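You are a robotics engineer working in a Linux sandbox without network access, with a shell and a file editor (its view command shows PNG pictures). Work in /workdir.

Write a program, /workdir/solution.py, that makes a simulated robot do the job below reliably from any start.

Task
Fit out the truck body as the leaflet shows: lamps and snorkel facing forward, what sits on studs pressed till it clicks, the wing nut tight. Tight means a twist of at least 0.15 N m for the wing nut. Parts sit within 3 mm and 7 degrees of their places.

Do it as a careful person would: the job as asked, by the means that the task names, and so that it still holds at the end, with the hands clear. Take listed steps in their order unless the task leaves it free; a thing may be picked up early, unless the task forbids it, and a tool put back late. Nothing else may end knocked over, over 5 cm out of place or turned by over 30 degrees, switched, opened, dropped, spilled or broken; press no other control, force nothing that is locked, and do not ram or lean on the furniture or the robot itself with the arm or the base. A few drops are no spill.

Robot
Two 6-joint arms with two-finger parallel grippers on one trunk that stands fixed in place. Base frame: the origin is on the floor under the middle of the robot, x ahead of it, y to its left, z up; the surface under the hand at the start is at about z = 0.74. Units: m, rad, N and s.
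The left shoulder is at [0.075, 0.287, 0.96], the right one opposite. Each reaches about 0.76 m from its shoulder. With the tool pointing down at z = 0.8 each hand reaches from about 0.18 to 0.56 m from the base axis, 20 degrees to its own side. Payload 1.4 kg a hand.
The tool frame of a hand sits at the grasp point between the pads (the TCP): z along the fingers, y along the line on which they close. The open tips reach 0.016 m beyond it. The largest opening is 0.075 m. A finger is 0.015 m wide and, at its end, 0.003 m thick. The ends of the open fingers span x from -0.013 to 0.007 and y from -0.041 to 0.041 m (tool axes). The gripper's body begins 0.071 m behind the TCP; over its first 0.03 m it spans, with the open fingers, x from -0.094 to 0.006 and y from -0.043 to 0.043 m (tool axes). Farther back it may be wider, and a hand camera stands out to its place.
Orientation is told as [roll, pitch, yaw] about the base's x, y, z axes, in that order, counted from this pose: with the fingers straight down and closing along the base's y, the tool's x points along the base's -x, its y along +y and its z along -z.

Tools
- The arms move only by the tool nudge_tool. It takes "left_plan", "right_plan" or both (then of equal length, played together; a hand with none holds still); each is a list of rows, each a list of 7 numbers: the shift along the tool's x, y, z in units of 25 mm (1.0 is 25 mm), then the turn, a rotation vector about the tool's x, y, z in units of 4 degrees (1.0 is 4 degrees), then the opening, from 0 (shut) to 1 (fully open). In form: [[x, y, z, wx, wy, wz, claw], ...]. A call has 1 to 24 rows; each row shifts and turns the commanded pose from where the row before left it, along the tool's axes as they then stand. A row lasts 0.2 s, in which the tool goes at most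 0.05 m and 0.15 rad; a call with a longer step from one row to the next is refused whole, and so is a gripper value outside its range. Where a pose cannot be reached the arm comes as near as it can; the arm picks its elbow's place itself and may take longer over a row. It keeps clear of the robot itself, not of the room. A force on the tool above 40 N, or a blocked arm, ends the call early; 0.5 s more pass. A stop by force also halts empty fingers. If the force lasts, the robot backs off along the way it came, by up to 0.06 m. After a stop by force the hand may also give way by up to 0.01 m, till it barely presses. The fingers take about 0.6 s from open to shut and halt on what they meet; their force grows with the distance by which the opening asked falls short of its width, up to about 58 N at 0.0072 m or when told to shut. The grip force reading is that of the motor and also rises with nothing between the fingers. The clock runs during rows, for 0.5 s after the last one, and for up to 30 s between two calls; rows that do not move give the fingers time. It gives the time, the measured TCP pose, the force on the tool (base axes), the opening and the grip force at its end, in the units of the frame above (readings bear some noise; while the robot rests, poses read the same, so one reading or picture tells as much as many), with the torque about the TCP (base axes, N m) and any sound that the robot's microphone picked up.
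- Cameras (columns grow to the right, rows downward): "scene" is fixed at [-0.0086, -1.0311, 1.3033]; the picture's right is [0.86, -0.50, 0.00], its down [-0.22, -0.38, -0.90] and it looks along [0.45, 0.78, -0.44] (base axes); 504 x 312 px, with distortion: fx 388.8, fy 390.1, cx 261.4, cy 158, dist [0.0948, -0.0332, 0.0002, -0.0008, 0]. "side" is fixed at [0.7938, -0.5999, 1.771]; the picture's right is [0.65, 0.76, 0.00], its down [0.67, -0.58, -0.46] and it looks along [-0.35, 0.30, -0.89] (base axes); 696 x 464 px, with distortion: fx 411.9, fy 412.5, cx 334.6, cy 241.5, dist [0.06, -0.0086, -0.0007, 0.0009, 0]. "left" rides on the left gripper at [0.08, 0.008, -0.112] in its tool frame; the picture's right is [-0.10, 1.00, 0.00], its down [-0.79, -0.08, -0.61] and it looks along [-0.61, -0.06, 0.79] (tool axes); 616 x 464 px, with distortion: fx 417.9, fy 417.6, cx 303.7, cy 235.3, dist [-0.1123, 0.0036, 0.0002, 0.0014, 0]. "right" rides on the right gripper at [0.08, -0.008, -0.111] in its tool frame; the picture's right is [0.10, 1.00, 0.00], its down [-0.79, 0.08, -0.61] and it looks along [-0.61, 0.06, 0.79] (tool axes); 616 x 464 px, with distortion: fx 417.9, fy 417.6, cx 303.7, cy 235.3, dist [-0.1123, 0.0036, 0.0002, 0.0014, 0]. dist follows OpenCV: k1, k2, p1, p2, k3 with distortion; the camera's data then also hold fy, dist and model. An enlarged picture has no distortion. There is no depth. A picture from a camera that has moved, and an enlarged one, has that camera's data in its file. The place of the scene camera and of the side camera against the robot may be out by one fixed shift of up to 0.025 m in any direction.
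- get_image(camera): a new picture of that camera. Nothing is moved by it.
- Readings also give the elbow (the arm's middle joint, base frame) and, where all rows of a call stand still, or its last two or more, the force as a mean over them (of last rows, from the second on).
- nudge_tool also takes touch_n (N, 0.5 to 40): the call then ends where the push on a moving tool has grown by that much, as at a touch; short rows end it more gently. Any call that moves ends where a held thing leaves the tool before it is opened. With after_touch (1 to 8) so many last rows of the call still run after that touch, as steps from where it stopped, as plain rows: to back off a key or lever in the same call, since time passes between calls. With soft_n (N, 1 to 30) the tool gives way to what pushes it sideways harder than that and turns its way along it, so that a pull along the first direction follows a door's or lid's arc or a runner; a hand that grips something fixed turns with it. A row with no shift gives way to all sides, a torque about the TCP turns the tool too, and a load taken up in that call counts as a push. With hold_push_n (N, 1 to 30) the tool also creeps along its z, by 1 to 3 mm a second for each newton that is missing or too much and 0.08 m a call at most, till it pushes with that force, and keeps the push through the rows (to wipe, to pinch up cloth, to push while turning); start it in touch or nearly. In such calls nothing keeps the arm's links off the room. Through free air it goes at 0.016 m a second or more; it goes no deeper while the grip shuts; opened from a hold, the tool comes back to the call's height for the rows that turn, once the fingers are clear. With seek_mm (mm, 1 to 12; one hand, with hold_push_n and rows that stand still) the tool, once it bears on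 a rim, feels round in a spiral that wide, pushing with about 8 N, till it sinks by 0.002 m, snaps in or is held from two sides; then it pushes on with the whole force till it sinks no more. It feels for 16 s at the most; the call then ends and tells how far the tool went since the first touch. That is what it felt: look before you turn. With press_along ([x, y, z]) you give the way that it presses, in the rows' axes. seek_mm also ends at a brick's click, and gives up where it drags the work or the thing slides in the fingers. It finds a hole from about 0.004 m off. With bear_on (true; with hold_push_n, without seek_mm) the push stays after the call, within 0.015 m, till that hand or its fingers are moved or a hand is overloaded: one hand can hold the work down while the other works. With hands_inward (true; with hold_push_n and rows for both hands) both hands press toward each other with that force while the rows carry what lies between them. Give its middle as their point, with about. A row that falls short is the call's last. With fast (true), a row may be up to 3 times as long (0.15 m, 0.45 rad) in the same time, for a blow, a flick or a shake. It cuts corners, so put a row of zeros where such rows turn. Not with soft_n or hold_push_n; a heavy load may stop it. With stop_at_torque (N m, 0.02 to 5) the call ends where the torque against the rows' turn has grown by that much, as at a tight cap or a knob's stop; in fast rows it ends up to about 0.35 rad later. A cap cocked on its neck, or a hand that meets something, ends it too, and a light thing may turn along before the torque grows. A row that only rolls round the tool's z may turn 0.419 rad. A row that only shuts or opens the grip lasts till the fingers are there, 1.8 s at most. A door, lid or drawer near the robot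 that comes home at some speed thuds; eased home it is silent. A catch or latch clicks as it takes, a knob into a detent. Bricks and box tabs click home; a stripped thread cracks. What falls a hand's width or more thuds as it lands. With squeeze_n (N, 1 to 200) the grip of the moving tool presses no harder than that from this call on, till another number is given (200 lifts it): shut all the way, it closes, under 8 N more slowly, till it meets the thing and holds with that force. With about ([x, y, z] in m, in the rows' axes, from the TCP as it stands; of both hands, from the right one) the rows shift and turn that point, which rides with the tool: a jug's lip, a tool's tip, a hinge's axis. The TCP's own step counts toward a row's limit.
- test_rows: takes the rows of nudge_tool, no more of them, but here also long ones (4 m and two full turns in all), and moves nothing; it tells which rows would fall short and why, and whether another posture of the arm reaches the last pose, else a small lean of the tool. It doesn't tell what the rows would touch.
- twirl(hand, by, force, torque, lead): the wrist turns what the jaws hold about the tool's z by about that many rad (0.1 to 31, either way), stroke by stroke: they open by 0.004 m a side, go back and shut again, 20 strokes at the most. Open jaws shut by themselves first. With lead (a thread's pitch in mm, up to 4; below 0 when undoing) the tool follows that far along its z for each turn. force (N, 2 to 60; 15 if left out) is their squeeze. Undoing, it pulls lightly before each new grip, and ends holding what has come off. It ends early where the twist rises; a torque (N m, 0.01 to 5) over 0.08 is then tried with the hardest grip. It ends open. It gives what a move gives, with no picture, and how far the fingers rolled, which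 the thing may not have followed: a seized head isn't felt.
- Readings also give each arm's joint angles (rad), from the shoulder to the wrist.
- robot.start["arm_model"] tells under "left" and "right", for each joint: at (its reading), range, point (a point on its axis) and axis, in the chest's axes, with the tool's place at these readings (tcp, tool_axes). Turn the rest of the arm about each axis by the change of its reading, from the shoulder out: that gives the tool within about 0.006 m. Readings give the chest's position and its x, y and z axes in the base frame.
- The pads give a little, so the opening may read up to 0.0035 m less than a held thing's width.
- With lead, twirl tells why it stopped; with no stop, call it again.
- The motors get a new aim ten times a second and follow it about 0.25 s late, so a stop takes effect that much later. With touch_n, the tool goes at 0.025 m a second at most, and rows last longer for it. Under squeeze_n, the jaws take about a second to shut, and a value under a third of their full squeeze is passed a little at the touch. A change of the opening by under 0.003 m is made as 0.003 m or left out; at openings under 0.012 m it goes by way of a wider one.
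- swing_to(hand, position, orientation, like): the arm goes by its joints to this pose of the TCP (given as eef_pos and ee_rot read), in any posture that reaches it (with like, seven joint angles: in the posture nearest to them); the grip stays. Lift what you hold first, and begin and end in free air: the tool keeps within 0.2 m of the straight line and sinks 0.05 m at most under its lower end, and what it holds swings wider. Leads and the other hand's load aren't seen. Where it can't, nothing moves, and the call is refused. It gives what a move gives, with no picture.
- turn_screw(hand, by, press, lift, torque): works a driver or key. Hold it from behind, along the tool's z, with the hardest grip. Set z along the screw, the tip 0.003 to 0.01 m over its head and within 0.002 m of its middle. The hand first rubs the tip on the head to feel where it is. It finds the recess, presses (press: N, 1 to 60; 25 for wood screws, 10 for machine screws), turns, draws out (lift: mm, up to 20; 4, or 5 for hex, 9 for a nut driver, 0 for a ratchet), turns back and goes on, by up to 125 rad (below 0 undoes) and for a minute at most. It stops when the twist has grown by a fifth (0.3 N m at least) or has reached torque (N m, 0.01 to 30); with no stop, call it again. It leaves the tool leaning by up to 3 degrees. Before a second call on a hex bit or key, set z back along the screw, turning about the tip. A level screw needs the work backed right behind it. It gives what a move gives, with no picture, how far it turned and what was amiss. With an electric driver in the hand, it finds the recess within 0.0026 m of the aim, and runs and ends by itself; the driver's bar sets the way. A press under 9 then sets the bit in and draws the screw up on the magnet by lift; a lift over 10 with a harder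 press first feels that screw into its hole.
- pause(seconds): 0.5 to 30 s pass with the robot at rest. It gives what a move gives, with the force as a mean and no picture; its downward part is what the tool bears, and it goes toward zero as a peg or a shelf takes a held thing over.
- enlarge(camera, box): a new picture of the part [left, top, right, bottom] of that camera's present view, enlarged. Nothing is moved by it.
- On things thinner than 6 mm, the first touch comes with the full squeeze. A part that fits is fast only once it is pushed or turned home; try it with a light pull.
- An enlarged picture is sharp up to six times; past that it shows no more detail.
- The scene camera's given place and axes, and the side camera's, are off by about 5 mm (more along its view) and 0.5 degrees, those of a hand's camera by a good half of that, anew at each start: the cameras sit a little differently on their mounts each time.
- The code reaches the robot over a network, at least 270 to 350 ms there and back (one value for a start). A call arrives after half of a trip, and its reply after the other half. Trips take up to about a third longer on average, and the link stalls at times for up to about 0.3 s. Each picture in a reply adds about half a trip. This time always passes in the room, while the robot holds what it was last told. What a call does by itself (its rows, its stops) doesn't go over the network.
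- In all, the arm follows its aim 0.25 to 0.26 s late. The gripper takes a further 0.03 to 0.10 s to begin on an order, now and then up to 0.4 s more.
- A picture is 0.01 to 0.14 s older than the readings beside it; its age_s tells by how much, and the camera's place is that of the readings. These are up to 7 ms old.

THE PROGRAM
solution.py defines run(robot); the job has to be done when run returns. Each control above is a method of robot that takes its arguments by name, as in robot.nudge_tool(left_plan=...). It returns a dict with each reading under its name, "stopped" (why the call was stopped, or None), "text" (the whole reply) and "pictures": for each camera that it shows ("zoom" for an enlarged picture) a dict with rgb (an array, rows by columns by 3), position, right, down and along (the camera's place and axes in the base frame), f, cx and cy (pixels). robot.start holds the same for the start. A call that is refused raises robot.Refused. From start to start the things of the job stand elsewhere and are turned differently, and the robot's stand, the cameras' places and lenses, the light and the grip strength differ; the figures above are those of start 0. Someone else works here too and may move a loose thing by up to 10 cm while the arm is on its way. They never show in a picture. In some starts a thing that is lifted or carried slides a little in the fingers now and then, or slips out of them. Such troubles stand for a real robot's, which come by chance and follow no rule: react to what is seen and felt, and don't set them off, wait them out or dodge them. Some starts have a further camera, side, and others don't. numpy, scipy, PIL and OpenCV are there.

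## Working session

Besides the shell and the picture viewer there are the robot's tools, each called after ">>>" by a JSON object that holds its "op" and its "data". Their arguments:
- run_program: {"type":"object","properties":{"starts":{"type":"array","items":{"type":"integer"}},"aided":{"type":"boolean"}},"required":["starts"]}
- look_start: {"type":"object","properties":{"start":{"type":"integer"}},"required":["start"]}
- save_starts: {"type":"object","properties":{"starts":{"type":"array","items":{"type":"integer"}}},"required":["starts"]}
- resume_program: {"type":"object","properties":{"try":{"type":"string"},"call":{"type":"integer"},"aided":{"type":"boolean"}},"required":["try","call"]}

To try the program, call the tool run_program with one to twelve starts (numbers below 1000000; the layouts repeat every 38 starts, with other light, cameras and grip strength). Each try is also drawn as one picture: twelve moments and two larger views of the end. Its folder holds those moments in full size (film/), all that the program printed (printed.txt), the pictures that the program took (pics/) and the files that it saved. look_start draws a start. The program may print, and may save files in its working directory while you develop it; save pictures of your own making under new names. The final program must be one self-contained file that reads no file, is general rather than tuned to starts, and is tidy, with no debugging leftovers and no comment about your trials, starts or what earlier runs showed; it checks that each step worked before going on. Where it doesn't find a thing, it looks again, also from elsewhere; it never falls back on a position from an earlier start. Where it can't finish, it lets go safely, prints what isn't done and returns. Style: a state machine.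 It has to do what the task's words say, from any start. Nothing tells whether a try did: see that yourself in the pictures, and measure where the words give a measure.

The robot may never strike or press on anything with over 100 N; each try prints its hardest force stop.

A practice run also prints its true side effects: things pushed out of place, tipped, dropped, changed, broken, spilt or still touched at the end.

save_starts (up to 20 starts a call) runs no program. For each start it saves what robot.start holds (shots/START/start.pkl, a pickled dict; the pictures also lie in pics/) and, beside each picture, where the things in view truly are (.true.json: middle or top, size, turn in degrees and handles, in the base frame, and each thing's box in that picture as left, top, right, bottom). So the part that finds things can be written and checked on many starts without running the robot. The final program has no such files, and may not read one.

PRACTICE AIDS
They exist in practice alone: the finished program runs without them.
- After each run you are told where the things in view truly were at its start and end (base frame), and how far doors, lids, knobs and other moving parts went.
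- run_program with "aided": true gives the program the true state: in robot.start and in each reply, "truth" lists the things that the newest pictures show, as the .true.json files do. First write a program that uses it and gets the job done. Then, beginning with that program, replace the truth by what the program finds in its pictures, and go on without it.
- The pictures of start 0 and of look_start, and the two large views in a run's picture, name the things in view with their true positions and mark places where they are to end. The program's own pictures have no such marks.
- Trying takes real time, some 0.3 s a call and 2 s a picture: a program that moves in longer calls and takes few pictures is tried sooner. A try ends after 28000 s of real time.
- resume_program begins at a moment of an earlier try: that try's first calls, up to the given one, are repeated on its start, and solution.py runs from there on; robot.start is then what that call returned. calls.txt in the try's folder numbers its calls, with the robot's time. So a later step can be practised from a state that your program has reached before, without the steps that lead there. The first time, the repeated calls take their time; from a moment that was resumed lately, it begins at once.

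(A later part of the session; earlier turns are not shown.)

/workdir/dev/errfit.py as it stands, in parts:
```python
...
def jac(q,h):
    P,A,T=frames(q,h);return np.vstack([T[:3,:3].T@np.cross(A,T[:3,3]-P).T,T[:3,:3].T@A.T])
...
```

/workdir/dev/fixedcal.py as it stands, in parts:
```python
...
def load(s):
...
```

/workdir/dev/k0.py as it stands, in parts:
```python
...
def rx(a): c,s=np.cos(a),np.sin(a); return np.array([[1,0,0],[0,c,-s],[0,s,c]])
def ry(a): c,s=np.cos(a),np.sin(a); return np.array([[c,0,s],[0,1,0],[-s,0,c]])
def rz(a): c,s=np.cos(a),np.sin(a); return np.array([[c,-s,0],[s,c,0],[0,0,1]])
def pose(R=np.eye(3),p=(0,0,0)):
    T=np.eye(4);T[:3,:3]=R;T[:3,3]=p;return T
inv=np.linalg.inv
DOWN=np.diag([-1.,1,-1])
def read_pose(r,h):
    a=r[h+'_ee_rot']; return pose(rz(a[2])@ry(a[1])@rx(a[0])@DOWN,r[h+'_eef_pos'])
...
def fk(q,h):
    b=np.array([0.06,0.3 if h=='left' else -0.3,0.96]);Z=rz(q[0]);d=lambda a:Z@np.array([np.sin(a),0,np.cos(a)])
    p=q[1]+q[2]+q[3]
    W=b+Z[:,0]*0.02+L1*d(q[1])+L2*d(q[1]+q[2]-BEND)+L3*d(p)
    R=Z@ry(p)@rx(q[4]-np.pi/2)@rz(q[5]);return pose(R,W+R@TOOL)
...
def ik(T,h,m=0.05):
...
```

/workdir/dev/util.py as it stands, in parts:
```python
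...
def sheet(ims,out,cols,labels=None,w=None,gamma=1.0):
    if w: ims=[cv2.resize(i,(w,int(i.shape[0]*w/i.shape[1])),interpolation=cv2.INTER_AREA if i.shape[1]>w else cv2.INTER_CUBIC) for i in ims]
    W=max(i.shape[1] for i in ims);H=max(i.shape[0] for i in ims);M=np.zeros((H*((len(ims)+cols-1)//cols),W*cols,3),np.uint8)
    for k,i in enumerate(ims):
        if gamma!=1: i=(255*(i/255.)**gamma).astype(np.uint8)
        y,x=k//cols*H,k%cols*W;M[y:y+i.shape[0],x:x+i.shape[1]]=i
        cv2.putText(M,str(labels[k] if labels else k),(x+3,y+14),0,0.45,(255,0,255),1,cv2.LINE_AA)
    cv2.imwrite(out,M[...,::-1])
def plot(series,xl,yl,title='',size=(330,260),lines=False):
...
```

```bash
cd /workdir; cat dev/k0.py dev/lib.py dev/data.py dev/errfit.py dev/util.py
```

```text
import numpy as np, cv2
from scipy.spatial.transform import Rotation as Rot
def rx(a): c,s=np.cos(a),np.sin(a); return np.array([[1,0,0],[0,c,-s],[0,s,c]])
def ry(a): c,s=np.cos(a),np.sin(a); return np.array([[c,0,s],[0,1,0],[-s,0,c]])
def rz(a): c,s=np.cos(a),np.sin(a); return np.array([[c,-s,0],[s,c,0],[0,0,1]])
def pose(R=np.eye(3),p=(0,0,0)):
    T=np.eye(4);T[:3,:3]=R;T[:3,3]=p;return T
inv=np.linalg.inv
DOWN=np.diag([-1.,1,-1])
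def read_pose(r,h):
    a=r[h+'_ee_rot']; return pose(rz(a[2])@ry(a[1])@rx(a[0])@DOWN,r[h+'_eef_pos'])
def rpy(R): return Rot.from_matrix(R@DOWN).as_euler('xyz')
def canon(r,h):
    q=np.delete(np.array(r[h+'_joint angles']),2)
    if h=='left': q[0]*=-1;q[4]=np.pi-q[4];q[5]*=-1
    return q
L1,L2,BEND,L3,TOOL=0.264,0.25224,0.2402,0.074,np.array([0.0442,0,0.166])
def fk(q,h):
    b=np.array([0.06,0.3 if h=='left' else -0.3,0.96]);Z=rz(q[0]);d=lambda a:Z@np.array([np.sin(a),0,np.cos(a)])
    p=q[1]+q[2]+q[3]
    W=b+Z[:,0]*0.02+L1*d(q[1])+L2*d(q[1]+q[2]-BEND)+L3*d(p)
    R=Z@ry(p)@rx(q[4]-np.pi/2)@rz(q[5]);return pose(R,W+R@TOOL)
LO=np.array([-2.5,-1.53,0.3,-1.535,0.035,-2.059]);HI=np.array([2.5,2.05,3.05,1.535,3.106,2.059])
def ik(T,h,m=0.05):
    b=np.array([0.06,0.3 if h=='left' else -0.3,0.96]);R=T[:3,:3];W=T[:3,3]-R@TOOL-b
    q1=np.arctan2(W[1],W[0]);M=rz(-q1)@R;z=M[:,2]
    q5=np.arccos(np.clip(z[1],-1,1));p=np.arctan2(z[0],z[2])%(2*np.pi)
    N=(ry(p)@rx(q5-np.pi/2)).T@M;q6=np.arctan2(N[1,0],N[0,0])
    u=np.hypot(W[0],W[1])-0.02-L3*np.sin(p);v=W[2]-L3*np.cos(p)
    c=(u*u+v*v-L1*L1-L2*L2)/(2*L1*L2)
    if abs(c)>1:return None
    e=np.arccos(c);q2=np.arctan2(u,v)-np.arctan2(L2*np.sin(e),L1+L2*np.cos(e));q3=e+BEND
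    q=np.array([q1,q2,q3,p-q2-q3,q5,q6])
    return q if (q>LO+m).all() and (q<HI-m).all() else None
def campose(p):
    R=np.c_[p['right'],p['down'],p['along']];u,_,v=np.linalg.svd(R);return pose(u@v,p['position'])
def K(p): return np.array([[p['f'],0,p['cx']],[0,p.get('fy',p['f']),p['cy']],[0,0,1.]])
def proj(p,X,T=None):
    T=campose(p) if T is None else T;Y=(np.atleast_2d(X)-T[:3,3])@T[:3,:3]
    return cv2.projectPoints(Y.reshape(-1,1,3).astype(float),np.zeros(3),np.zeros(3),K(p),np.array(p.get('dist',np.zeros(5)),float))[0].reshape(-1,2)
import glob,sys,pickle,types,time
sys.path.insert(0,'/workdir/dev')
def source(upto='z'):
    return ''.join(open(f).read() for f in sorted(glob.glob('/workdir/src/*.py')) if f.split('/')[-1][0]<=upto)
for _f in sorted(glob.glob('/workdir/src/*.py')): exec(compile(open(_f).read(),_f,'exec'))
from util import *
np.set_printoptions(precision=2,suppress=True,linewidth=200)
def overlay(view,scene,idx=None,s=1,gamma=.7):
    im=(255*(view.rgb.clip(0,255)/255)**gamma).astype(np.uint8)
    if s!=1: im=cv2.resize(im,None,fx=s,fy=s,interpolation=cv2.INTER_CUBIC)
    for k in (range(len(scene)) if idx is None else idx):
        o=Outline(view,scene,k,most=500)
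        for u in (o.pixels+.5)*s-.5: im[int(round(u[1])),int(round(u[0]))]=(0,255,0) if k%2==0 else (255,0,255)
    return im
from lib import *
import k0
KIND={'truck body':'truck','fuel can':'fuel','water can':'water','model extinguisher':'extinguisher','spare tyre':'tyre','roof rack':'rack','spot lamp':'lamp','recovery board':'board','cargo case':'case','snorkel':'snorkel','winch':'winch','bull bar':'bull_bar'}
def makers(ns=None):
    g=ns or globals()
    return dict(truck=g['truck'],fuel=lambda:g['can']('red'),water=lambda:g['can']('blue'),extinguisher=g['extinguisher'],tyre=g['tyre'],rack=g['rack'],lamp=g['lamp'],board=g['board'],case=g['case'],snorkel=g['snorkel'],winch=g['winch'],bull_bar=g['bull_bar'],cooler=g['cooler'],nut=g['wing_nut'])
SH={k:Shape(f()) for k,f in makers().items()}
FING=Shape(finger());PALM=Shape(palm())
def hand_scene(cam_in_tool,w):
    C=inv(cam_in_tool)
    return [(PALM,C),(FING,C@shift((0,w/2,0))),(FING,C@pose(np.diag([1.,-1,1]),(0,-w/2,0)))]
from ba import *
def frames(q,h):
    b=np.array([0.06,0.3 if h=='left' else -0.3,0.96]);R=rot_z(q[0]);d=lambda a:R@np.array([np.sin(a),0,np.cos(a)]);p=q[1]+q[2]+q[3]
    p2=b+R[:,0]*.02;p3=p2+.264*d(q[1]);p4=p3+.25224*d(q[1]+q[2]-.2402);W=p4+.074*d(p);T=k0.fk(q,h)
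    return np.array([b,p2,p3,p4,W,W]),np.array([Z,R[:,1],R[:,1],R[:,1],(R@rot_y(p))[:,0],T[:3,2]]),T
def jac(q,h):
    P,A,T=frames(q,h);return np.vstack([T[:3,:3].T@np.cross(A,T[:3,3]-P).T,T[:3,:3].T@A.T])
def grav(q,h):
    P,A,T=frames(q,h);ms=[(1.3,(P[1]+P[2])/2,1),(1.0,(P[2]+P[3])/2,2),(.5,(P[3]+P[4])/2,3),(.4,P[4]+T[:3,2]*.02,4),(.6,P[4]+T[:3,2]*.08,5)]
    return np.array([sum(np.cross(c-P[j],-9.8*m*Z)@A[j] for m,c,l in ms if l>=j) for j in range(6)])
def samples(S,h):
    out=[]
    for sh in S['shots']:
        if sh['hand']==h and not sh['skip']:
            q=k0.canon(sh['read'],h);M=S['mount0'][h];T=sh['C0']@inv(M);A=adjoint(M)
            out.append(dict(q=q,T=T,e=step_of(inv(T)@sh['C']@inv(M)),cov=A@sh['cov']@A.T,J=jac(q,h),g=grav(q,h),sh=sh))
    return out
U=np.r_[[1e3]*3,[1/DEG]*3]
def fit(D,feat,name,show=True):
    F=np.array([feat(d) for d in D]);E=np.array([d['e'] for d in D]);W=1/np.r_[[.001]*3,[.003]*3]
    A=(F*W[:,None]).reshape(-1,F.shape[2]);x=np.linalg.solve(A.T@A+np.eye(A.shape[1])*30,A.T@(E*W).ravel());r=E-F@x
    print(name,'rms',np.sqrt((r**2).mean(0))*U,*(['\n   ',np.round(x,4).tolist()] if show else []));return r
if __name__=='__main__':
  S=pickle.load(open('/workdir/S0.pkl','rb'))
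  for h in('left','right'):
    D=samples(S,h);print(h,len(D),'meas sd',np.median([np.sqrt(np.diag(d['cov'])) for d in D],0)*U)
    fit(D,lambda d:np.eye(6),'mount')
    fit(D,lambda d:np.c_[np.eye(6),d['J']],'mount+q')
    fit(D,lambda d:np.c_[np.eye(6),d['J'],(d['J']*d['g'])[:,1:5]],'mount+q+g')
    fit(D,lambda d:np.c_[np.eye(6),d['J'],d['J']*(d['q']-[0,.4,1.5,1,1.57,0]),(d['J']*d['g'])[:,1:5]],'mount+q+scale+g')
    fit(D,lambda d:np.c_[np.eye(6),d['J'],np.r_[np.zeros((3,3)),d['T'][:3,:3].T],np.r_[d['T'][:3,:3].T,np.zeros((3,3))]],'mount+q+world')
    r=fit(D,lambda d:np.c_[np.eye(6),d['J'],d['J']*(d['q']-[0,.4,1.5,1,1.57,0]),(d['J']*d['g'])[:,1:5],np.r_[np.zeros((3,3)),d['T'][:3,:3].T],np.r_[d['T'][:3,:3].T,np.zeros((3,3))]],'all')
import numpy as np,cv2
def sheet(ims,out,cols,labels=None,w=None,gamma=1.0):
    if w: ims=[cv2.resize(i,(w,int(i.shape[0]*w/i.shape[1])),interpolation=cv2.INTER_AREA if i.shape[1]>w else cv2.INTER_CUBIC) for i in ims]
    W=max(i.shape[1] for i in ims);H=max(i.shape[0] for i in ims);M=np.zeros((H*((len(ims)+cols-1)//cols),W*cols,3),np.uint8)
    for k,i in enumerate(ims):
        if gamma!=1: i=(255*(i/255.)**gamma).astype(np.uint8)
        y,x=k//cols*H,k%cols*W;M[y:y+i.shape[0],x:x+i.shape[1]]=i
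        cv2.putText(M,str(labels[k] if labels else k),(x+3,y+14),0,0.45,(255,0,255),1,cv2.LINE_AA)
    cv2.imwrite(out,M[...,::-1])
def plot(series,xl,yl,title='',size=(330,260),lines=False):
    W,H=size;im=np.full((H,W,3),255,np.uint8);cols=[(200,0,0),(0,0,220),(0,150,0),(220,130,0),(150,0,150),(0,160,160),(90,90,90),(0,0,0)]
    P=lambda x,y:(int((x-xl[0])/(xl[1]-xl[0])*W),int(H-(y-yl[0])/(yl[1]-yl[0])*H))
    for ax,l in enumerate((xl,yl)):
        st=10**np.floor(np.log10((l[1]-l[0])/2));st*=2 if (l[1]-l[0])/st>12 else 1
        for t in np.arange(np.ceil(l[0]/st),l[1]/st)*st:
            a,b=(P(t,yl[0]),P(t,yl[1])) if ax==0 else (P(xl[0],t),P(xl[1],t));cv2.line(im,a,b,(150,)*3 if abs(t)<1e-9 else (228,)*3,1);cv2.putText(im,f'{t:g}',(a[0]+1,a[1]-2),0,.3,(0,0,0),1)
    for k,(x,y) in enumerate(series):
        pts=[P(a,b) for a,b in zip(x,y) if np.isfinite(a+b)]
        for p in pts: cv2.circle(im,p,2 if not lines else 1,cols[k%8],-1)
        if lines: cv2.polylines(im,[np.array(pts)],False,cols[k%8],1,cv2.LINE_AA)
    cv2.putText(im,title,(40,14),0,.42,(0,0,0),1,cv2.LINE_AA);return im
```

```bash
cd /workdir; cat dev/ba.py dev/init0.py dev/run_ba.py dev/show.py; cat dev/exp1.py dev/exp2.py; cat layouts.py; ls; ls runs
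```

```text
"""Bundle adjustment of the float literals in src/b_shapes.py. A session = dict(things=[dict(kind,T,prior...)], shots=[dict(C,C0,pics=[(picture,rel)],hand,w,...)])"""
from data import *
import ast,scipy.linalg
SRC='/workdir/src/b_shapes.py'
class Params:
    def __init__(s):
        s.text=open(SRC).read();s.tree=ast.parse(s.text)
        s.nodes=[(f.name,n) for f in s.tree.body if isinstance(f,ast.FunctionDef) for n in ast.walk(f) if isinstance(n,ast.Constant) and isinstance(n.value,float)]
        s.x=np.array([n.value for _,n in s.nodes]);s.x0=s.x.copy();s.build()
    def pieces(s,x):
        for (_,n),v in zip(s.nodes,x): n.value=float(v)
        ns=dict(globals());exec(compile(s.tree,'b','exec'),ns)
        m=makers(ns);m['finger']=ns['finger']
        if 'pallet' in ns: m['pallet']=ns['pallet']
        return m
    def corners(s,x): return {k:np.vstack([p[0] for p in f()])*MM for k,f in s.pieces(x).items()}
    def build(s):
        s.shapes={k:Shape(f()) for k,f in s.pieces(s.x).items()}
    def derive(s):
        c0=s.corners(s.x);s.d={k:[] for k in c0}
        for i in range(len(s.x)):
            x=s.x.copy();x[i]+=.01
            for k,c in s.corners(x).items():
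                if np.abs(c-c0[k]).max()>1e-9: s.d[k].append((i,(c-c0[k])/.01))
        s.d={k:(np.array([i for i,_ in v],int),np.stack([d for _,d in v],-1)) for k,v in s.d.items() if v}
    def save(s):
        L=s.text.split('\n')
        for (_,n),v in sorted(zip(s.nodes,s.x),key=lambda a:(a[0][1].lineno,-a[0][1].col_offset)):
            l=L[n.lineno-1];L[n.lineno-1]=l[:n.col_offset]+repr(round(float(v),1)+0.0)+l[n.end_col_offset:]
        open(SRC,'w').write('\n'.join(L))
_views={}
def getview(p,gain=None):
    v=View(p,gain);return v
def shot_scene(S,sh,rel,P):
    C=inv(sh['C']@rel);sc=[(P.shapes[t['kind']],C@t['T']) for t in S['things']]
    if sh.get('hand'):
        M=inv(S['mount'][sh['hand']]@rel);w=sh['w']
        sc+=[(PALM,M),(P.shapes['finger'],M@shift((0,w/2,0))),(P.shapes['finger'],M@pose(np.diag([1.,-1,1]),(0,-w/2,0)))]
    return sc
def visible(v,sc,k):
    m=carry(sc[k][1],sc[k][0].middle);r=sc[k][0].radius
    return m[2]>-r and (m[2]<2*r or v.holds(v.pixels(m),-r*v.focus[0]/m[2]))
def iterate(sessions,P,reach=4,sig=1.2,free=True,damp=1.0,minq=0.3,only=None):
    if free: P.derive()
    n=len(P.x);offs=[]
    for S in sessions:
        S['o']=n;n+=6*len(S['things'])+18;S['go']=n-6
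    H=np.zeros((n,n));g=np.zeros(n);back=[];stat={}
    for S in sessions:
        for sh in S['shots']:
            if sh.get('skip'): continue
            Hs=np.zeros((n+6,n+6));gs=np.zeros(n+6);gain=None;sh['q']={}
            for p,rel in sh['pics']:
                v=View(p,gain);gain=v.gain;sc=shot_scene(S,sh,rel,P);nt=len(S['things'])
                if 'dist' in p and sh.get('hand') and 'grid' in S:
                    e=inv(sh['C'])@S['grid'];A=adjoint(inv(e));gm=GridMatch(v,e,A@np.diag([.003]*3+[.01]*3)**2@A.T,sc[nt:])
                    if gm.quality>.4:
                        y=gm.information@step_of(inv(e)@gm.place)+gm.pull;J=np.c_[np.eye(6),-A];cols=list(range(S['go'],S['go']+6))+list(range(n,n+6))
                        Hs[np.ix_(cols,cols)]+=J.T@gm.information@J;gs[cols]+=J.T@y;stat.setdefault('grid',[]).append((gm.quality,0));sh['q']['grid']=gm.quality
                for k in range(len(sc)):
                    if k==nt or not visible(v,sc,k) or (k<nt and S['things'][k].get('skip')): continue
                    kind=S['things'][k]['kind'] if k<nt else 'finger'
                    o=Outline(v,sc,k,600)
                    if len(o)<10: continue
                    shape,place=sc[k];scale=v.focus[0]/max(carry(place,shape.middle)[2],.1);noise=np.hypot(.4,.15*MM*scale)
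                    off,wt=o.candidates(v,int(reach*max(1,noise/.7)))
                    like=wt*np.exp(-.5*(off/(sig*noise/.5))**2);shr=like/(like.sum(1,keepdims=True)+.08)
                    q=shr.sum(1)@o.contrast/o.contrast.sum();sh['q'][k]=q
                    r=(shr*off).sum(1)/(shr.sum(1)+1e-9);w=shr.sum(1)*o.contrast/(noise**2*max(1,4*MM*scale/o.spacing))
                    stat.setdefault(kind,[]).append((q,np.sqrt(w@r**2/(w.sum()+1e-9))/scale/MM))
                    if q<minq: continue
                    _,J=o.slopes(v,place);cols=[];Js=[]
                    if k<nt:
                        cols+=list(range(S['o']+6*k,S['o']+6*k+6))+list(range(n,n+6));Js+=[J,-J@adjoint(inv(rel@place))]
                    else:
                        m=S['o']+6*nt+6*(sh['hand']=='right');cols+=list(range(m,m+6));A=adjoint(inv(rel@place)) if k==nt+1 else None
                        F=np.diag([1.,-1,1,1]);
                        if k==nt+1: Js+=[-J@A]
                        else: Js+=[-J@np.diag([1.,-1,1,-1,1,-1])@adjoint(inv(rel@place@F))]
                        w=w*(0.05 if nt else 1)
                    if free and kind in P.d and (only is None or kind in only):
                        idx,d=P.d[kind];e=shape.ends[o.edge];dp=d[e[:,0]]*(1-o.share)[:,None,None]+d[e[:,1]]*o.share[:,None,None]
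                        cols+=list(idx);Js.append(np.einsum('ni,nij->nj',J[:,:3],dp))
                    Jf=np.hstack(Js);Hs[np.ix_(cols,cols)]+=Jf.T*w@Jf;gs[cols]+=Jf.T@(w*r)
            W=np.diag(1/np.array(sh.get('sig',[.02]*3+[.08]*3))**2);Hs[n:,n:]+=W;gs[n:]+=W@step_of(inv(sh['C'])@sh['C0'])
            Ci=inv(Hs[n:,n:]);B=Hs[:n,n:].copy();H+=Hs[:n,:n]-B@Ci@B.T;g+=gs[:n]-B@Ci@gs[n:];back.append((sh,Ci,B,gs[n:].copy()));sh['cov']=Ci
        for k,t in enumerate(S['things']):
            i=S['o']+6*k;shape=P.shapes[t['kind']];R=t['T'][:3,:3]
            def add(J,r,s_): H[i:i+6,i:i+6]+=np.outer(J,J)/s_**2;g[i:i+6]+=J*r/s_**2
            for a in range(6): add(np.eye(6)[a],0,.01 if a<3 else .1)
            if 'centre' in t:
                c=carry(t['T'],shape.middle)
                for a in range(2): add(np.r_[R[a],np.cross(shape.middle,R[a])],t['centre'][a]-c[a],.0007)
            if t.get('floor') is not None:
                z=carry(t['T'],shape.corners)[:,2];lo=shape.corners[z.argmin()]
                if t.get('up') is not None:
                    up=np.array(t['up'],float);lo=shape.middle+up*((shape.corners@up).min()-shape.middle@up);u=R@up
                    for a in range(2): add(np.r_[0,0,0,np.cross(up,R[a])],-u[a],.0005)
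                add(np.r_[R[2],np.cross(lo,R[2])],t['floor']-carry(t['T'],lo)[2],.0001)
        H[S['go']:S['go']+6,S['go']:S['go']+6]+=np.diag([1e2,1e2,1e14,1e14,1e14,1e2])
        for j,h in enumerate(('left','right')):
            m=S['o']+6*len(S['things'])+6*j;W=np.diag(1/np.array([.002]*3+[.006]*3)**2);H[m:m+6,m:m+6]+=W
            if 'mount' in S: g[m:m+6]+=W@step_of(inv(S['mount'][h])@S['mount0'][h])
    k=len(P.x);H[:k,:k]+=np.eye(k)*(1/damp**2+1/4**2);g[:k]+=(P.x0-P.x)/4**2
    d=np.linalg.solve(H,g);P.x=P.x+d[:k];P.sd=np.sqrt(np.diag(inv(H))[:k])
    if free: P.build()
    for sh,Ci,B,gs in back: sh['C']=sh['C']@pose_of(Ci@(gs-B.T@d))
    for S in sessions:
        for k,t in enumerate(S['things']): t['T']=t['T']@pose_of(d[S['o']+6*k:][:6])
        if 'grid' in S: S['grid']=S['grid']@pose_of(d[S['go']:S['go']+6])
        if 'mount' in S:
            for j,h in enumerate(('left','right')): S['mount'][h]=S['mount'][h]@pose_of(d[S['o']+6*len(S['things'])+6*j:][:6])
    print(' '.join(f'{k}:{np.mean([a for a,_ in v]):.2f}/{np.median([b for _,b in v]):.2f}' for k,v in stat.items()),f'dmax {np.abs(d[:len(P.x)]).max():.2f}',flush=True)
RESTS=dict(lamp=[rot_y(-90*DEG)],snorkel=[rot_x(93*DEG),rot_x(-93*DEG)],winch=[rot_y(93*DEG)],bull_bar=[rot_y(96*DEG),np.eye(3)],nut=[rot_y(95*DEG)])
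def resting(shape,R,xy,z=0.74):
    c=shape.corners@R.T;m=R@shape.middle;return pose(R,[xy[0]-m[0],xy[1]-m[1],z-c[:,2].min()])
def crops(S,P,k,n=8,size=300,mark=True,gamma=.6):
    out=[]
    for i,sh in enumerate(S['shots']):
        if sh.get('skip'): continue
        for j,(p,rel) in enumerate(sh['pics']):
            m=carry(inv(sh['C']@rel)@S['things'][k]['T'],P.shapes[S['things'][k]['kind']].middle)
            u=m[:2]/m[2]*p['f']+[p['cx'],p['cy']]
            if m[2]>0 and 30<u[0]<p['rgb'].shape[1]-30 and 30<u[1]<p['rgb'].shape[0]-30 and sh.get('q',{}).get(k,1)>0.15: out.append((p['f']/m[2],i,j))
    best={}
    for s_,i,j in sorted(out): best[i]=(s_,i,j)
    return [crop(S,P,k,i,j,size,mark,gamma) for _,i,j in sorted(best.values())[::-1][:n]]
def crop(S,P,k,i,j,size=300,mark=True,gamma=.6,at=None,r=None):
    sh=S['shots'][i];p,rel=sh['pics'][j];v=View(p);sc=shot_scene(S,sh,rel,P);m=carry(sc[k][1],sc[k][0].middle if at is None else at);u=v.pixels(m);w=(r or sc[k][0].radius*1.1)*v.focus[0]/m[2];s_=size/2/w
    q=dict(f=v.focus[0]*s_,fy=v.focus[1]*s_,cx=(v.centre[0]-u[0])*s_+size/2+.5,cy=(v.centre[1]-u[1])*s_+size/2+.5,rgb=cv2.warpAffine(v.rgb,np.array([[s_,0,size/2-u[0]*s_],[0,s_,size/2-u[1]*s_]]),(size,size),flags=cv2.INTER_CUBIC).clip(0,255))
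    return overlay(View(q,np.ones(3)),sc,[k] if mark else [],gamma=gamma)
from ba import *
def session(path,extra):
    D=pickle.load(open(path,'rb'));P=Params();S=dict(things=[],shots=[],mount={},path=path)
    for t in D['truth']+extra:
        kind=KIND.get(t['name'],t['name']);z=0.752 if kind=='board' else .74;up=t.get('tilt',0)<5
        R=np.eye(3) if up else RESTS[kind][0]
        d=dict(kind=kind,T=resting(P.shapes[kind],rot_z(t.get('yaw',0)*DEG)@R,t['centre'],z),floor=z,up=Z if up else X if kind=='lamp' else None,skip=not(up and 'yaw' in t))
        if 'yaw' in t: d['centre']=t['centre']
        S['things'].append(d)
    for l in D['log']:
        C=camera_pose(l['pic']);h=l['hand'];T=k0.read_pose(l['read'],h);S['mount'][h]=inv(T)@C
        S['shots'].append(dict(C=C,C0=C,T=T,hand=h,w=l['read'][h+'_width'],read=l['read'],name=l['name'],pics=[(l['pic'],np.eye(4))]+([(l['zoom'],inv(C)@camera_pose(l['zoom']))] if l['zoom'] else [])))
    S['mount0']=dict(S['mount']);return S,P
def locate(S,P,sh):
    v=View(sh['pics'][0][0]);A=adjoint(inv(sh['C0'])@sh['T']);cov=A@np.diag([.006]*3+[.035]*3)**2@A.T;sh['C']=sh['C0'];found=[]
    sc=shot_scene(S,sh,np.eye(4),P);ks=[k for k,t in enumerate(S['things']) if not t['skip'] and visible(v,sc,k)]
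    ks.sort(key=lambda k:-len(Outline(v,sc,k,5000)))
    if 'grid' in S:
        e=inv(sh['C'])@S['grid'];B=-adjoint(inv(e));sp=B@cov@B.T+np.eye(6)*1e-8;m=GridMatch(v,e,sp,sc[len(S['things']):])
        if m.quality>.5 and m.length>150 and m.surprise<30:
            A=adjoint(inv(sh['C'])@sh['T']);sh['C']=S['grid']@inv(m.place);B=-adjoint(inv(m.place));cov=inv(inv(cov)+B.T@m.information@B)+np.diag([.0005]*3+[.001]*3)**2;found.append('grid')
    for k in ks:
        sc=shot_scene(S,sh,np.eye(4),P);B=-adjoint(inv(sc[k][1]));own=np.diag([.001]*3+[.01]*3)**2;sp=B@cov@B.T+own
        g,s=search(v,sc,k,sp);m=Match(v,sc,k,sp,g)
        if m.quality<.4 or m.length<.04 or m.surprise>30: continue
        I=m.information;e=step_of(inv(sc[k][1])@m.place);G=np.linalg.solve(np.eye(6)+I@sp,np.eye(6));y=G@(I@e+m.pull)
        sh['C']=sh['C']@pose_of(cov@B.T@y);cov=cov-cov@B.T@G@I@B@cov;found.append(k)
    sh['skip']=not found;sh['cov']=cov;return found
def orient(S,P,k):
    t=S['things'][k];shape=P.shapes[t['kind']];xy=carry(t['T'],shape.middle)[:2];res=[]
    shots=[]
    for sh in S['shots']:
        if sh['skip']: continue
        v=None;m=carry(inv(sh['C'])@t['T'],shape.middle);u=m[:2]/m[2]*418+[308,232]
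        if m[2]>0 and 50<u[0]<570 and 40<u[1]<180: shots.append((m[2],sh))
    shots=[(sh,View(sh['pics'][0][0])) for _,sh in sorted(shots,key=lambda a:a[0])[:3]]
    for R in ([np.eye(3)] if t['kind'] not in RESTS else RESTS[t['kind']]):
        for yaw in np.arange(0,360,20)*DEG:
            t['T']=T=resting(shape,rot_z(yaw)@R,xy);A=adjoint(inv(T)@shift(carry(T,shape.middle)));sp=A@np.diag([.004,.004,.001,.02,.02,.15])**2@A.T;tot=0;first=None
            for sh,v in shots:
                sc=shot_scene(S,sh,np.eye(4),P);g,s=search(v,sc,k,sp);tot+=s
                if first is None: first=sh['C']@g
            res.append((tot,first))
    res.sort(key=lambda a:-a[0]);t['T']=res[0][1];t['skip']=False;print(t['kind'],len(shots),[round(r[0],2) for r in res[:5]])
def find_grid(S,P):
    sh=max([s for s in S['shots'] if not s['skip']],key=lambda s:-np.trace(s['cov'][:3,:3])+(s['name']=='truck_front'));v=View(sh['pics'][0][0]);G=shift((.45,0,.74));e=inv(sh['C'])@G;A=adjoint(inv(e))
    m=GridMatch(v,e,A@sh['cov']@A.T+np.diag([1,1,0,0,0,1]));T=sh['C']@m.place;print('grid',m.quality,T[:3,3])
    yaw=vector_of(T[:3,:3])[2];c=carry(T,np.round(carry(inv(T),sh['C'][:3,3])/.05)*.05*(1,1,0));G=pose(rot_z(yaw),(c[0],c[1],.74));S['grid']=G@shift(np.round(carry(inv(G),(.45,0,.74))/.05)*.05)
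def setup(path,extra,out):
    S,P=session(path,extra)
    print([len(locate(S,P,sh)) for sh in S['shots'][:12]]);
    for sh in S['shots'][12:]: sh['skip']=True
    find_grid(S,P)
    for it in range(2):
        print([len(locate(S,P,sh)) for sh in S['shots']]);iterate([S],P,6,2,False)
    for k,t in enumerate(S['things']):
        if t['skip']: orient(S,P,k)
    for it in range(3): iterate([S],P,6,2,False)
    pickle.dump(S,open(f'/workdir/{out}.pkl','wb'));print(S['grid'])
if __name__=='__main__': setup('/workdir/survey0.pkl',[dict(name='cooler',centre=[.352,.195]),dict(name='nut',centre=[.364,.272],tilt=90)],'S0')
from ba import *
names=sys.argv[1].split(',');SS=[pickle.load(open(f'/workdir/{n}.pkl','rb')) for n in names];P=Params();ALL=[s for S in SS for s in (S if isinstance(S,list) else [S])]
for a in sys.argv[2:]:
    r,s=a.split('/');iterate(ALL,P,int(r),float(s),damp=2.0)
P.save()
for n,S in zip(names,SS): pickle.dump(S,open(f'/workdir/{n}.pkl','wb'))
print([(f,n.lineno,round(a,1),round(b,1)) for (f,n),a,b in zip(P.nodes,P.x0.tolist(),P.x.tolist()) if abs(a-b)>1])
from ba import *
S=pickle.load(open(f'/workdir/{sys.argv[1]}.pkl','rb'));P=Params();n=int(sys.argv[2]);size=int(sys.argv[3]);ims=[];lab=[]
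for a in sys.argv[4:]:
    k=int(a) if a.isdigit() else [t['kind'] for t in S['things']].index(a);c=crops(S,P,k,n,size);ims+=c;lab+=[a]*len(c)
sheet(ims,'/workdir/tmp/a.png',2000//size,lab)
import pickle
def run(robot):
    s=robot.start;out=open('log.txt','w');log=[]
    tr=[t for t in s['truth'] if t['name']=='truck body'][0];TT=pose(rz(np.radians(tr['yaw'])),[*tr['centre'][:2],0.74])
    h='left'
    def show(t,r): print(t,r['time_s'],r['stopped'],r[h+'_eef_pos'],r[h+'_ee_rot'],r[h+'_ft_force'],r[h+'_moment'],r[h+'_width'],r[h+'_finger_force'],file=out);log.append((t,r));return r
    T=TT@pose(DOWN,[-.229,0.02,.078])@pose(rz(np.pi/2))
    if ik(T,h) is None: T=T@pose(rz(np.pi))
    U=T.copy();U[2,3]+=.06
    show('swing',robot.swing_to(hand=h,position=list(U[:3,3]),orientation=list(rpy(U[:3,:3]))))
    show('down',robot.nudge_tool(left_plan=[[0,0,.4,0,0,0,.4]]*6+[[0,0,0,0,0,0,.4]]*2))
    show('shut',robot.nudge_tool(left_plan=[[0,0,0,0,0,0,0]]*4))
    d=T[:3,:3].T@np.array([0,1,0])
    for k in range(6):
        r=show('pull',robot.nudge_tool(left_plan=[[*(d*.2),0,0,0,0]]*4))
        if r['stopped']: break
    print(r['text'],file=out)
    show('open',robot.nudge_tool(left_plan=[[0,0,0,0,0,0,.4]]*4))
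    show('up',robot.nudge_tool(left_plan=[[0,0,-1,0,0,0,.4]]*3))
import pickle
def run(robot):
    s=robot.start;log=[];rng=np.random.default_rng(int(abs(s['left_eef_pos'][0])*1e4))
    H=('left','right')
    for pi,(x,y,z,o) in enumerate([(.33,.33,.98,[0,0,0]),(.52,.22,.99,[0,-.6,0]),(.36,.3,.96,[.5,-.1,0])]):
        cmd={}
        for h in H:
            sg=1 if h=='left' else -1;oo=[o[0]*-sg,o[1],o[2]];r=robot.swing_to(hand=h,position=[x,y*sg,z],orientation=oo);cmd[h]=pose(rz(oo[2])@ry(oo[1])@rx(oo[0])@DOWN,[x,y*sg,z])
        def go(Q):
            plans={}
            for h in H:
                rows=[]
                for q in Q[h]:
                    T=fk(q,h);D=inv(cmd[h])@T;cmd[h]=T;rows.append([*(D[:3,3]/.025),*(Rot.from_matrix(D[:3,:3]).as_rotvec()/np.radians(4)),1])
                plans[h+'_plan']=[[float(v) for v in r_] for r_ in rows]
            return robot.nudge_tool(**plans)
        Q=lambda r,h:ik(read_pose(r,h),h,-.2)
        r=robot.pause(seconds=2);q0={h:Q(r,h) for h in H};r=go({h:[q0[h]]*3 for h in H})
        for k in range(44):
            n=(2,5)[k%2];q={h:Q(r,h) for h in H};a={}
            for h in H:
                sg=np.where(abs(q[h]-q0[h])>.02,-np.sign(q[h]-q0[h]),rng.choice([-1,1],6))
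                a[h]=sg*np.array([.008,.02,.021,.017,.017,.015])*rng.uniform(.5,1.9,6)
            r1=go({h:[q[h]+a[h]*.6]+[q[h]+a[h]]*n for h in H})
            q1={h:Q(r1,h) for h in H}
            r2=go({h:[q1[h]+a[h]*.3]+[q1[h]]*2 for h in H})
            e=dict(p=pi,n=n,q=q,a=a,r0=r,r1=r1,r2=r2);r=r2
            if pi==0: e['pic']=robot.get_image(camera='left')['pictures']['left']
            log.append(e)
    pickle.dump(log,open('pulse.pkl','wb'))
import json,glob,numpy as np,pickle,cv2
def truth(i):
    th={}
    for f in sorted(glob.glob(f'/workdir/shots/{i}/pics/*.true.json')):
        for t in json.load(open(f))['things']:
            k=(t['name'],tuple(t['centre']))
            if k not in th: th[k]=t
    return list(th.values())
if __name__=='__main__':
    S=200;W,H=270,180
    M=np.full((H*7,W*6,3),255,np.uint8)
    col={'truck body':(100,180,210),'fuel can':(0,0,200),'water can':(200,0,0),'model extinguisher':(200,0,200),'spare tyre':(0,0,0),'roof rack':(60,60,60),'spot lamp':(0,190,190),'recovery board':(0,120,255),'cargo case':(0,130,0),'snorkel':(0,0,0),'winch':(0,0,255),'bull bar':(150,150,150)}
    for i in range(38):
        ox,oy=i%6*W,i//6*H
        P=lambda p:(int(ox+W/2-p[1]*S),int(oy+H-5-p[0]*S))
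        cv2.rectangle(M,(ox,oy),(ox+W,oy+H),(0,0,0),1)
        cv2.putText(M,str(i),(ox+3,oy+15),0,0.5,(0,0,0),1)
        for y in(.3,-.3): cv2.circle(M,P((.06,y)),4,(0,0,0),-1)
        for t in truth(i):
            c=np.array(t['centre'][:2]);a=np.radians(t['yaw']);s=t['size']
            sx,sy=(s[0],s[1]) if t['tilt']<45 else (s[2],s[1])
            u=np.array([np.cos(a),np.sin(a)]);v=np.array([-u[1],u[0]])
            pts=np.array([P(c+u*sx/2*p+v*sy/2*q) for p,q in((1,1),(1,-1),(-1,-1),(-1,1))])
            cv2.polylines(M,[pts],True,col[t['name']],1,cv2.LINE_AA)
            if t['name'] in('truck body','roof rack'): cv2.line(M,P(c),P(c+u*sx/2),col[t['name']],1)
    cv2.imwrite('tmp/a.png',M)
    import collections
    d=collections.defaultdict(list)
    for i in range(38):
        for t in truth(i): d[t['name']].append(t['centre']+[t['yaw'],t['tilt']]+t['size'])
    for k,v in d.items():
        v=np.array(v);print(k,len(v),v.min(0),v.max(0),sorted(set(v[:,4])))
F.pkl
S0.pkl
dev
dyn0.pkl
dyn7.pkl
fixed1.pkl
fixed13.pkl
fixed21.pkl
grip.pkl
layouts.py
mont.py
pics
runs
shots
solution.py
src
start0
survey0.pkl
tmp
003_start0
004_start5
005_start0
006_start0
007_start1
007_start13
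007_start21
008_start0
009_start0
010_start0
010_start7
011_start2
012_start0
012_start5
```

View /workdir/start0/pics/000_side.png

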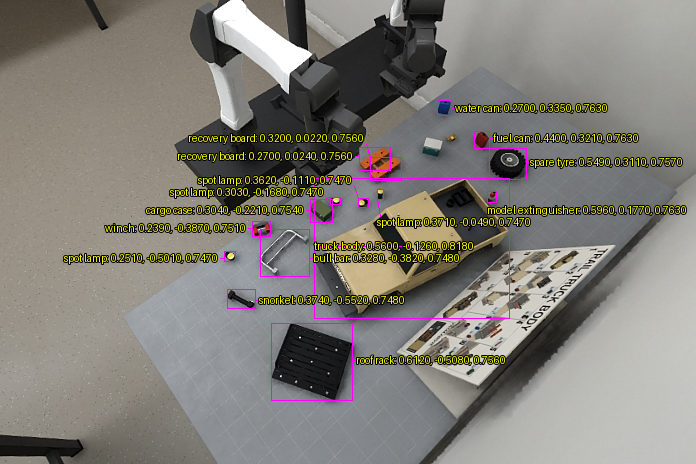

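View /workdir/start0/pics/000_right.png

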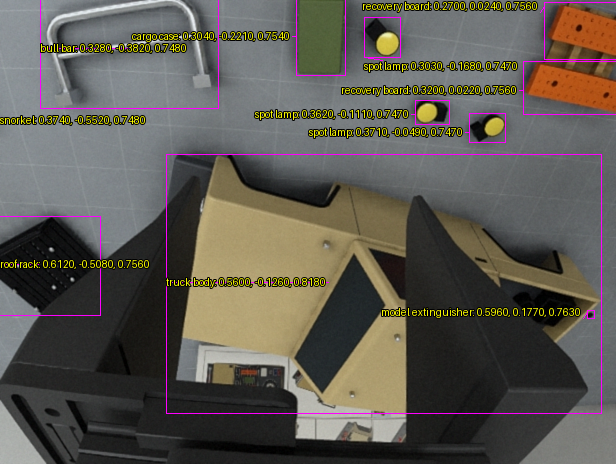

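```bash
cd /workdir/dev; export OMP_NUM_THREADS=1 OPENBLAS_NUM_THREADS=1; cat > t4.py <<'E'
from errfit import *
L=pickle.load(open('/workdir/runs/012_start0/pulse.pkl','rb'))
print(L[0]['r1']['text'])
ims=[]
for h in('left','right'):
    E=[];T=[]
    for e in L:
        r=e['r1'];q=k0.ik(k0.read_pose(r,h),h,-.2);Tq=k0.fk(q,h);J=jac(q,h);R=Tq[:3,:3]
        f=r.get(h+'_mean force',r[h+'_ft_force'])
        w=np.r_[R.T@np.array(f),R.T@np.array(r[h+'_moment'])];T.append(J.T@w);E.append(e['q'][h]+e['a'][h]-q)
    E=np.array(E);T=np.array(T)
    for j in range(6):
        A=np.c_[E[:,j],np.ones(len(E))];x=np.linalg.lstsq(A,T[:,j],rcond=None)[0];print(h,j,x,np.std(T[:,j]-A@x))
        s=np.abs(T[:,j]).max()*1.1
        ims.append(plot([(E[k*44:k*44+44,j],T[k*44:k*44+44,j]) for k in range(3)],(-.04,.04),(-s,s),f'{h}{j+1}'))
sheet(ims,'/workdir/tmp/a.png',6)
E
python t4.py
```

```text
time_s: 8.4
left_eef_pos: [0.336, 0.3364, 0.984]
left_ee_rot: [0.018, -0.008, 0.003]
left_ft_force: [0.2, -1.0, -2.9]
left_moment: [-0.06, 0.05, 0.06]
left_width: 0.0751
left_finger_force: 0.0
left_joint angles: [-0.105, 0.18, 0.0, 1.611, 1.34, 1.588, -0.101]
left_elbow: [0.1271, 0.3069, 1.22]
right_eef_pos: [0.3291, -0.3314, 0.9822]
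right_ee_rot: [0.002, 0.007, -0.016]
right_ft_force: [-3.7, 2.0, -2.0]
right_moment: [0.01, -0.06, -0.02]
right_width: 0.0751
right_finger_force: 0.1
right_joint angles: [-0.103, 0.169, 0.0, 1.635, 1.346, 1.571, -0.087]
right_elbow: [0.1239, -0.3069, 1.2199]
left joints allow a turn about the tool's z of: [1.92, -2.269]
right joints allow a turn about the tool's z of: [2.269, -1.92]
chest position: [-0.0001, -0.0003, 0.9599]
chest axes: [[1.0, 0.0, 0.0], [0.0, 1.0, 0.0], [0.0, 0.0, 1.0]]
left 0 [-36.95  -0.  ] 0.22121540992534916
left 1 [2.95 0.15] 0.6095038712497949
left 2 [-72.42  -0.21] 0.6004355448731888
left 3 [ 7.84 -0.15] 0.8519099643483093
left 4 [-4.31 -0.02] 0.11447008598851527
left 5 [-4.33 -0.  ] 0.0489106050462783
right 0 [-27.61  -0.07] 0.2772681775313529
right 1 [-4.98  0.14] 0.6732150214238355
right 2 [-70.67  -0.22] 0.614951641890628
right 3 [-3.99 -0.21] 0.8669240851393629
right 4 [-3.89  0.01] 0.15492642219369898
right 5 [-4.64 -0.01] 0.057213154276737836
```

View /workdir/tmp/a.png

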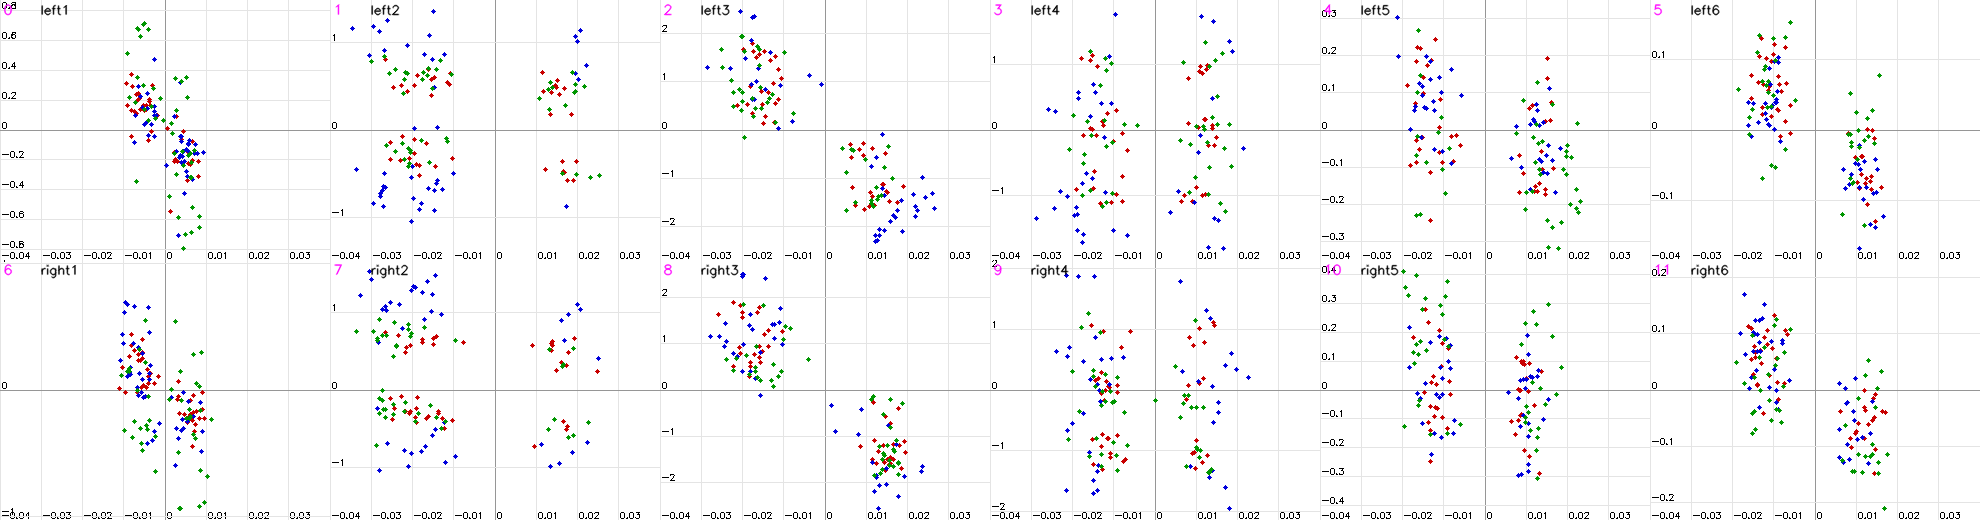

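```bash
cd /workdir; cat > dev/exp3.py <<'E'
import pickle
def run(robot):
    s=robot.start;log=[];h='left';out=open('log.txt','w')
    def jac(q):
        T=fk(q,h);return np.array([(fk(q+1e-5*e,h)[:3,3]-T[:3,3])/1e-5 for e in np.eye(6)]).T
    KP=np.array([80,80,80,10,10,10.])
    for pi,(x,y,o) in enumerate([(.33,.47,[0,0,0]),(.42,.47,[0,-.6,0]),(.36,.45,[.5,-.1,0.8])]):
        T=pose(rz(o[2])@ry(o[1])@rx(o[0])@DOWN,[x,y,.82]);r=robot.swing_to(hand=h,position=list(T[:3,3]),orientation=o);cmd=[T]
        def go(Ts,**k):
            rows=[]
            for T in Ts:
                D=inv(cmd[0])@T;cmd[0]=T;rows.append([float(v) for v in[*(D[:3,3]/.025),*(Rot.from_matrix(D[:3,:3]).as_rotvec()/np.radians(4)),0]])
            r=robot.nudge_tool(left_plan=rows,**k);return r
        def note(t,r):
            q=ik(read_pose(r,h),h,-.2);qc=ik(cmd[0],h,-.2);log.append((pi,t,q,qc,r))
            print(pi,t,r['stopped'],r[h+'_eef_pos'],r[h+'_ee_rot'],r.get(h+'_mean force'),r[h+'_moment'],np.round(qc-q,3),file=out)
        dn=lambda d:pose(p=[0,0,-d])@T
        r=go([T]*4);note('up',r)
        for k in range(1,14):
            r=go([dn(.035+.005*k)]*3);note('down',r)
            if k>2 and zlast-r[h+'_eef_pos'][2]<.002: break
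            zlast=r[h+'_eef_pos'][2]
        q0=ik(read_pose(r,h),h,-.2);J=jac(q0);last=ik(cmd[0],h,-.2)
        for F in (2,4,8,12,16,20,26,32,16,4):
            q=q0+J.T@[0,0,-F]/KP
            r=go([fk(last+(q-last)*u,h) for u in(.33,.67,1,1,1,1)]);last=q;note(F,r)
            if r['stopped']: print(r['text'],file=out);break
        q=ik(T,h);r=go([fk(last+(q-last)*u,h) for u in np.linspace(.15,1,6)]);note('up',r)
    pickle.dump(log,open('press.pkl','wb'))
E
cat dev/k0.py dev/exp3.py > solution.py
```

```text
(no output)
```

>>> {"op": "run_program", "data": {"starts": [0]}}

```text
start 0: the program ran to its end; ended at 112 s after 63 calls; force stops 0; side effects: none; picture: runs/013_start0/film.png
truly, at the start (base frame, m): truck body middle [0.56, -0.126, 0.818], turned -104.0 degrees; fuel can middle [0.44, 0.321, 0.763], turned -100.0 degrees; water can middle [0.27, 0.335, 0.763], turned -54.0 degrees; model extinguisher middle [0.596, 0.177, 0.763], turned -40.0 degrees; spare tyre middle [0.549, 0.311, 0.757], turned -94.0 degrees; roof rack middle [0.612, -0.508, 0.756], turned -59.0 degrees; spot lamp middle [0.303, -0.168, 0.747], turned -122.0 degrees; spot lamp middle [0.371, -0.049, 0.747], turned -43.0 degrees; spot lamp middle [0.251, -0.501, 0.747], turned -157.0 degrees; spot lamp middle [0.362, -0.111, 0.747], turned 95.0 degrees; recovery board middle [0.27, 0.024, 0.756], turned -92.0 degrees; recovery board middle [0.32, 0.022, 0.756], turned -92.0 degrees; cargo case middle [0.304, -0.221, 0.754], turned 5.0 degrees; snorkel middle [0.374, -0.552, 0.748], turned 111.0 degrees; winch middle [0.239, -0.387, 0.751], turned -24.0 degrees; bull bar middle [0.328, -0.382, 0.748], turned -170.0 degrees
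truly, at the end (base frame, m): truck body middle [0.56, -0.126, 0.818], turned -104.0 degrees; fuel can middle [0.44, 0.321, 0.763], turned -100.0 degrees; water can middle [0.27, 0.335, 0.763], turned -54.0 degrees; model extinguisher middle [0.596, 0.177, 0.763], turned -40.0 degrees; spare tyre middle [0.549, 0.311, 0.757], turned -94.0 degrees; roof rack middle [0.612, -0.508, 0.756], turned -59.0 degrees; spot lamp middle [0.303, -0.168, 0.747], turned -122.0 degrees; spot lamp middle [0.371, -0.049, 0.747], turned -43.0 degrees; spot lamp middle [0.251, -0.501, 0.747], turned -157.0 degrees; spot lamp middle [0.362, -0.111, 0.747], turned 95.0 degrees; recovery board middle [0.27, 0.024, 0.756], turned -92.0 degrees; recovery board middle [0.32, 0.022, 0.756], turned -92.0 degrees; cargo case middle [0.304, -0.221, 0.754], turned 5.0 degrees; snorkel middle [0.374, -0.552, 0.748], turned 111.0 degrees; winch middle [0.239, -0.387, 0.751], turned -24.0 degrees; bull bar middle [0.328, -0.382, 0.748], turned -170.0 degrees
```

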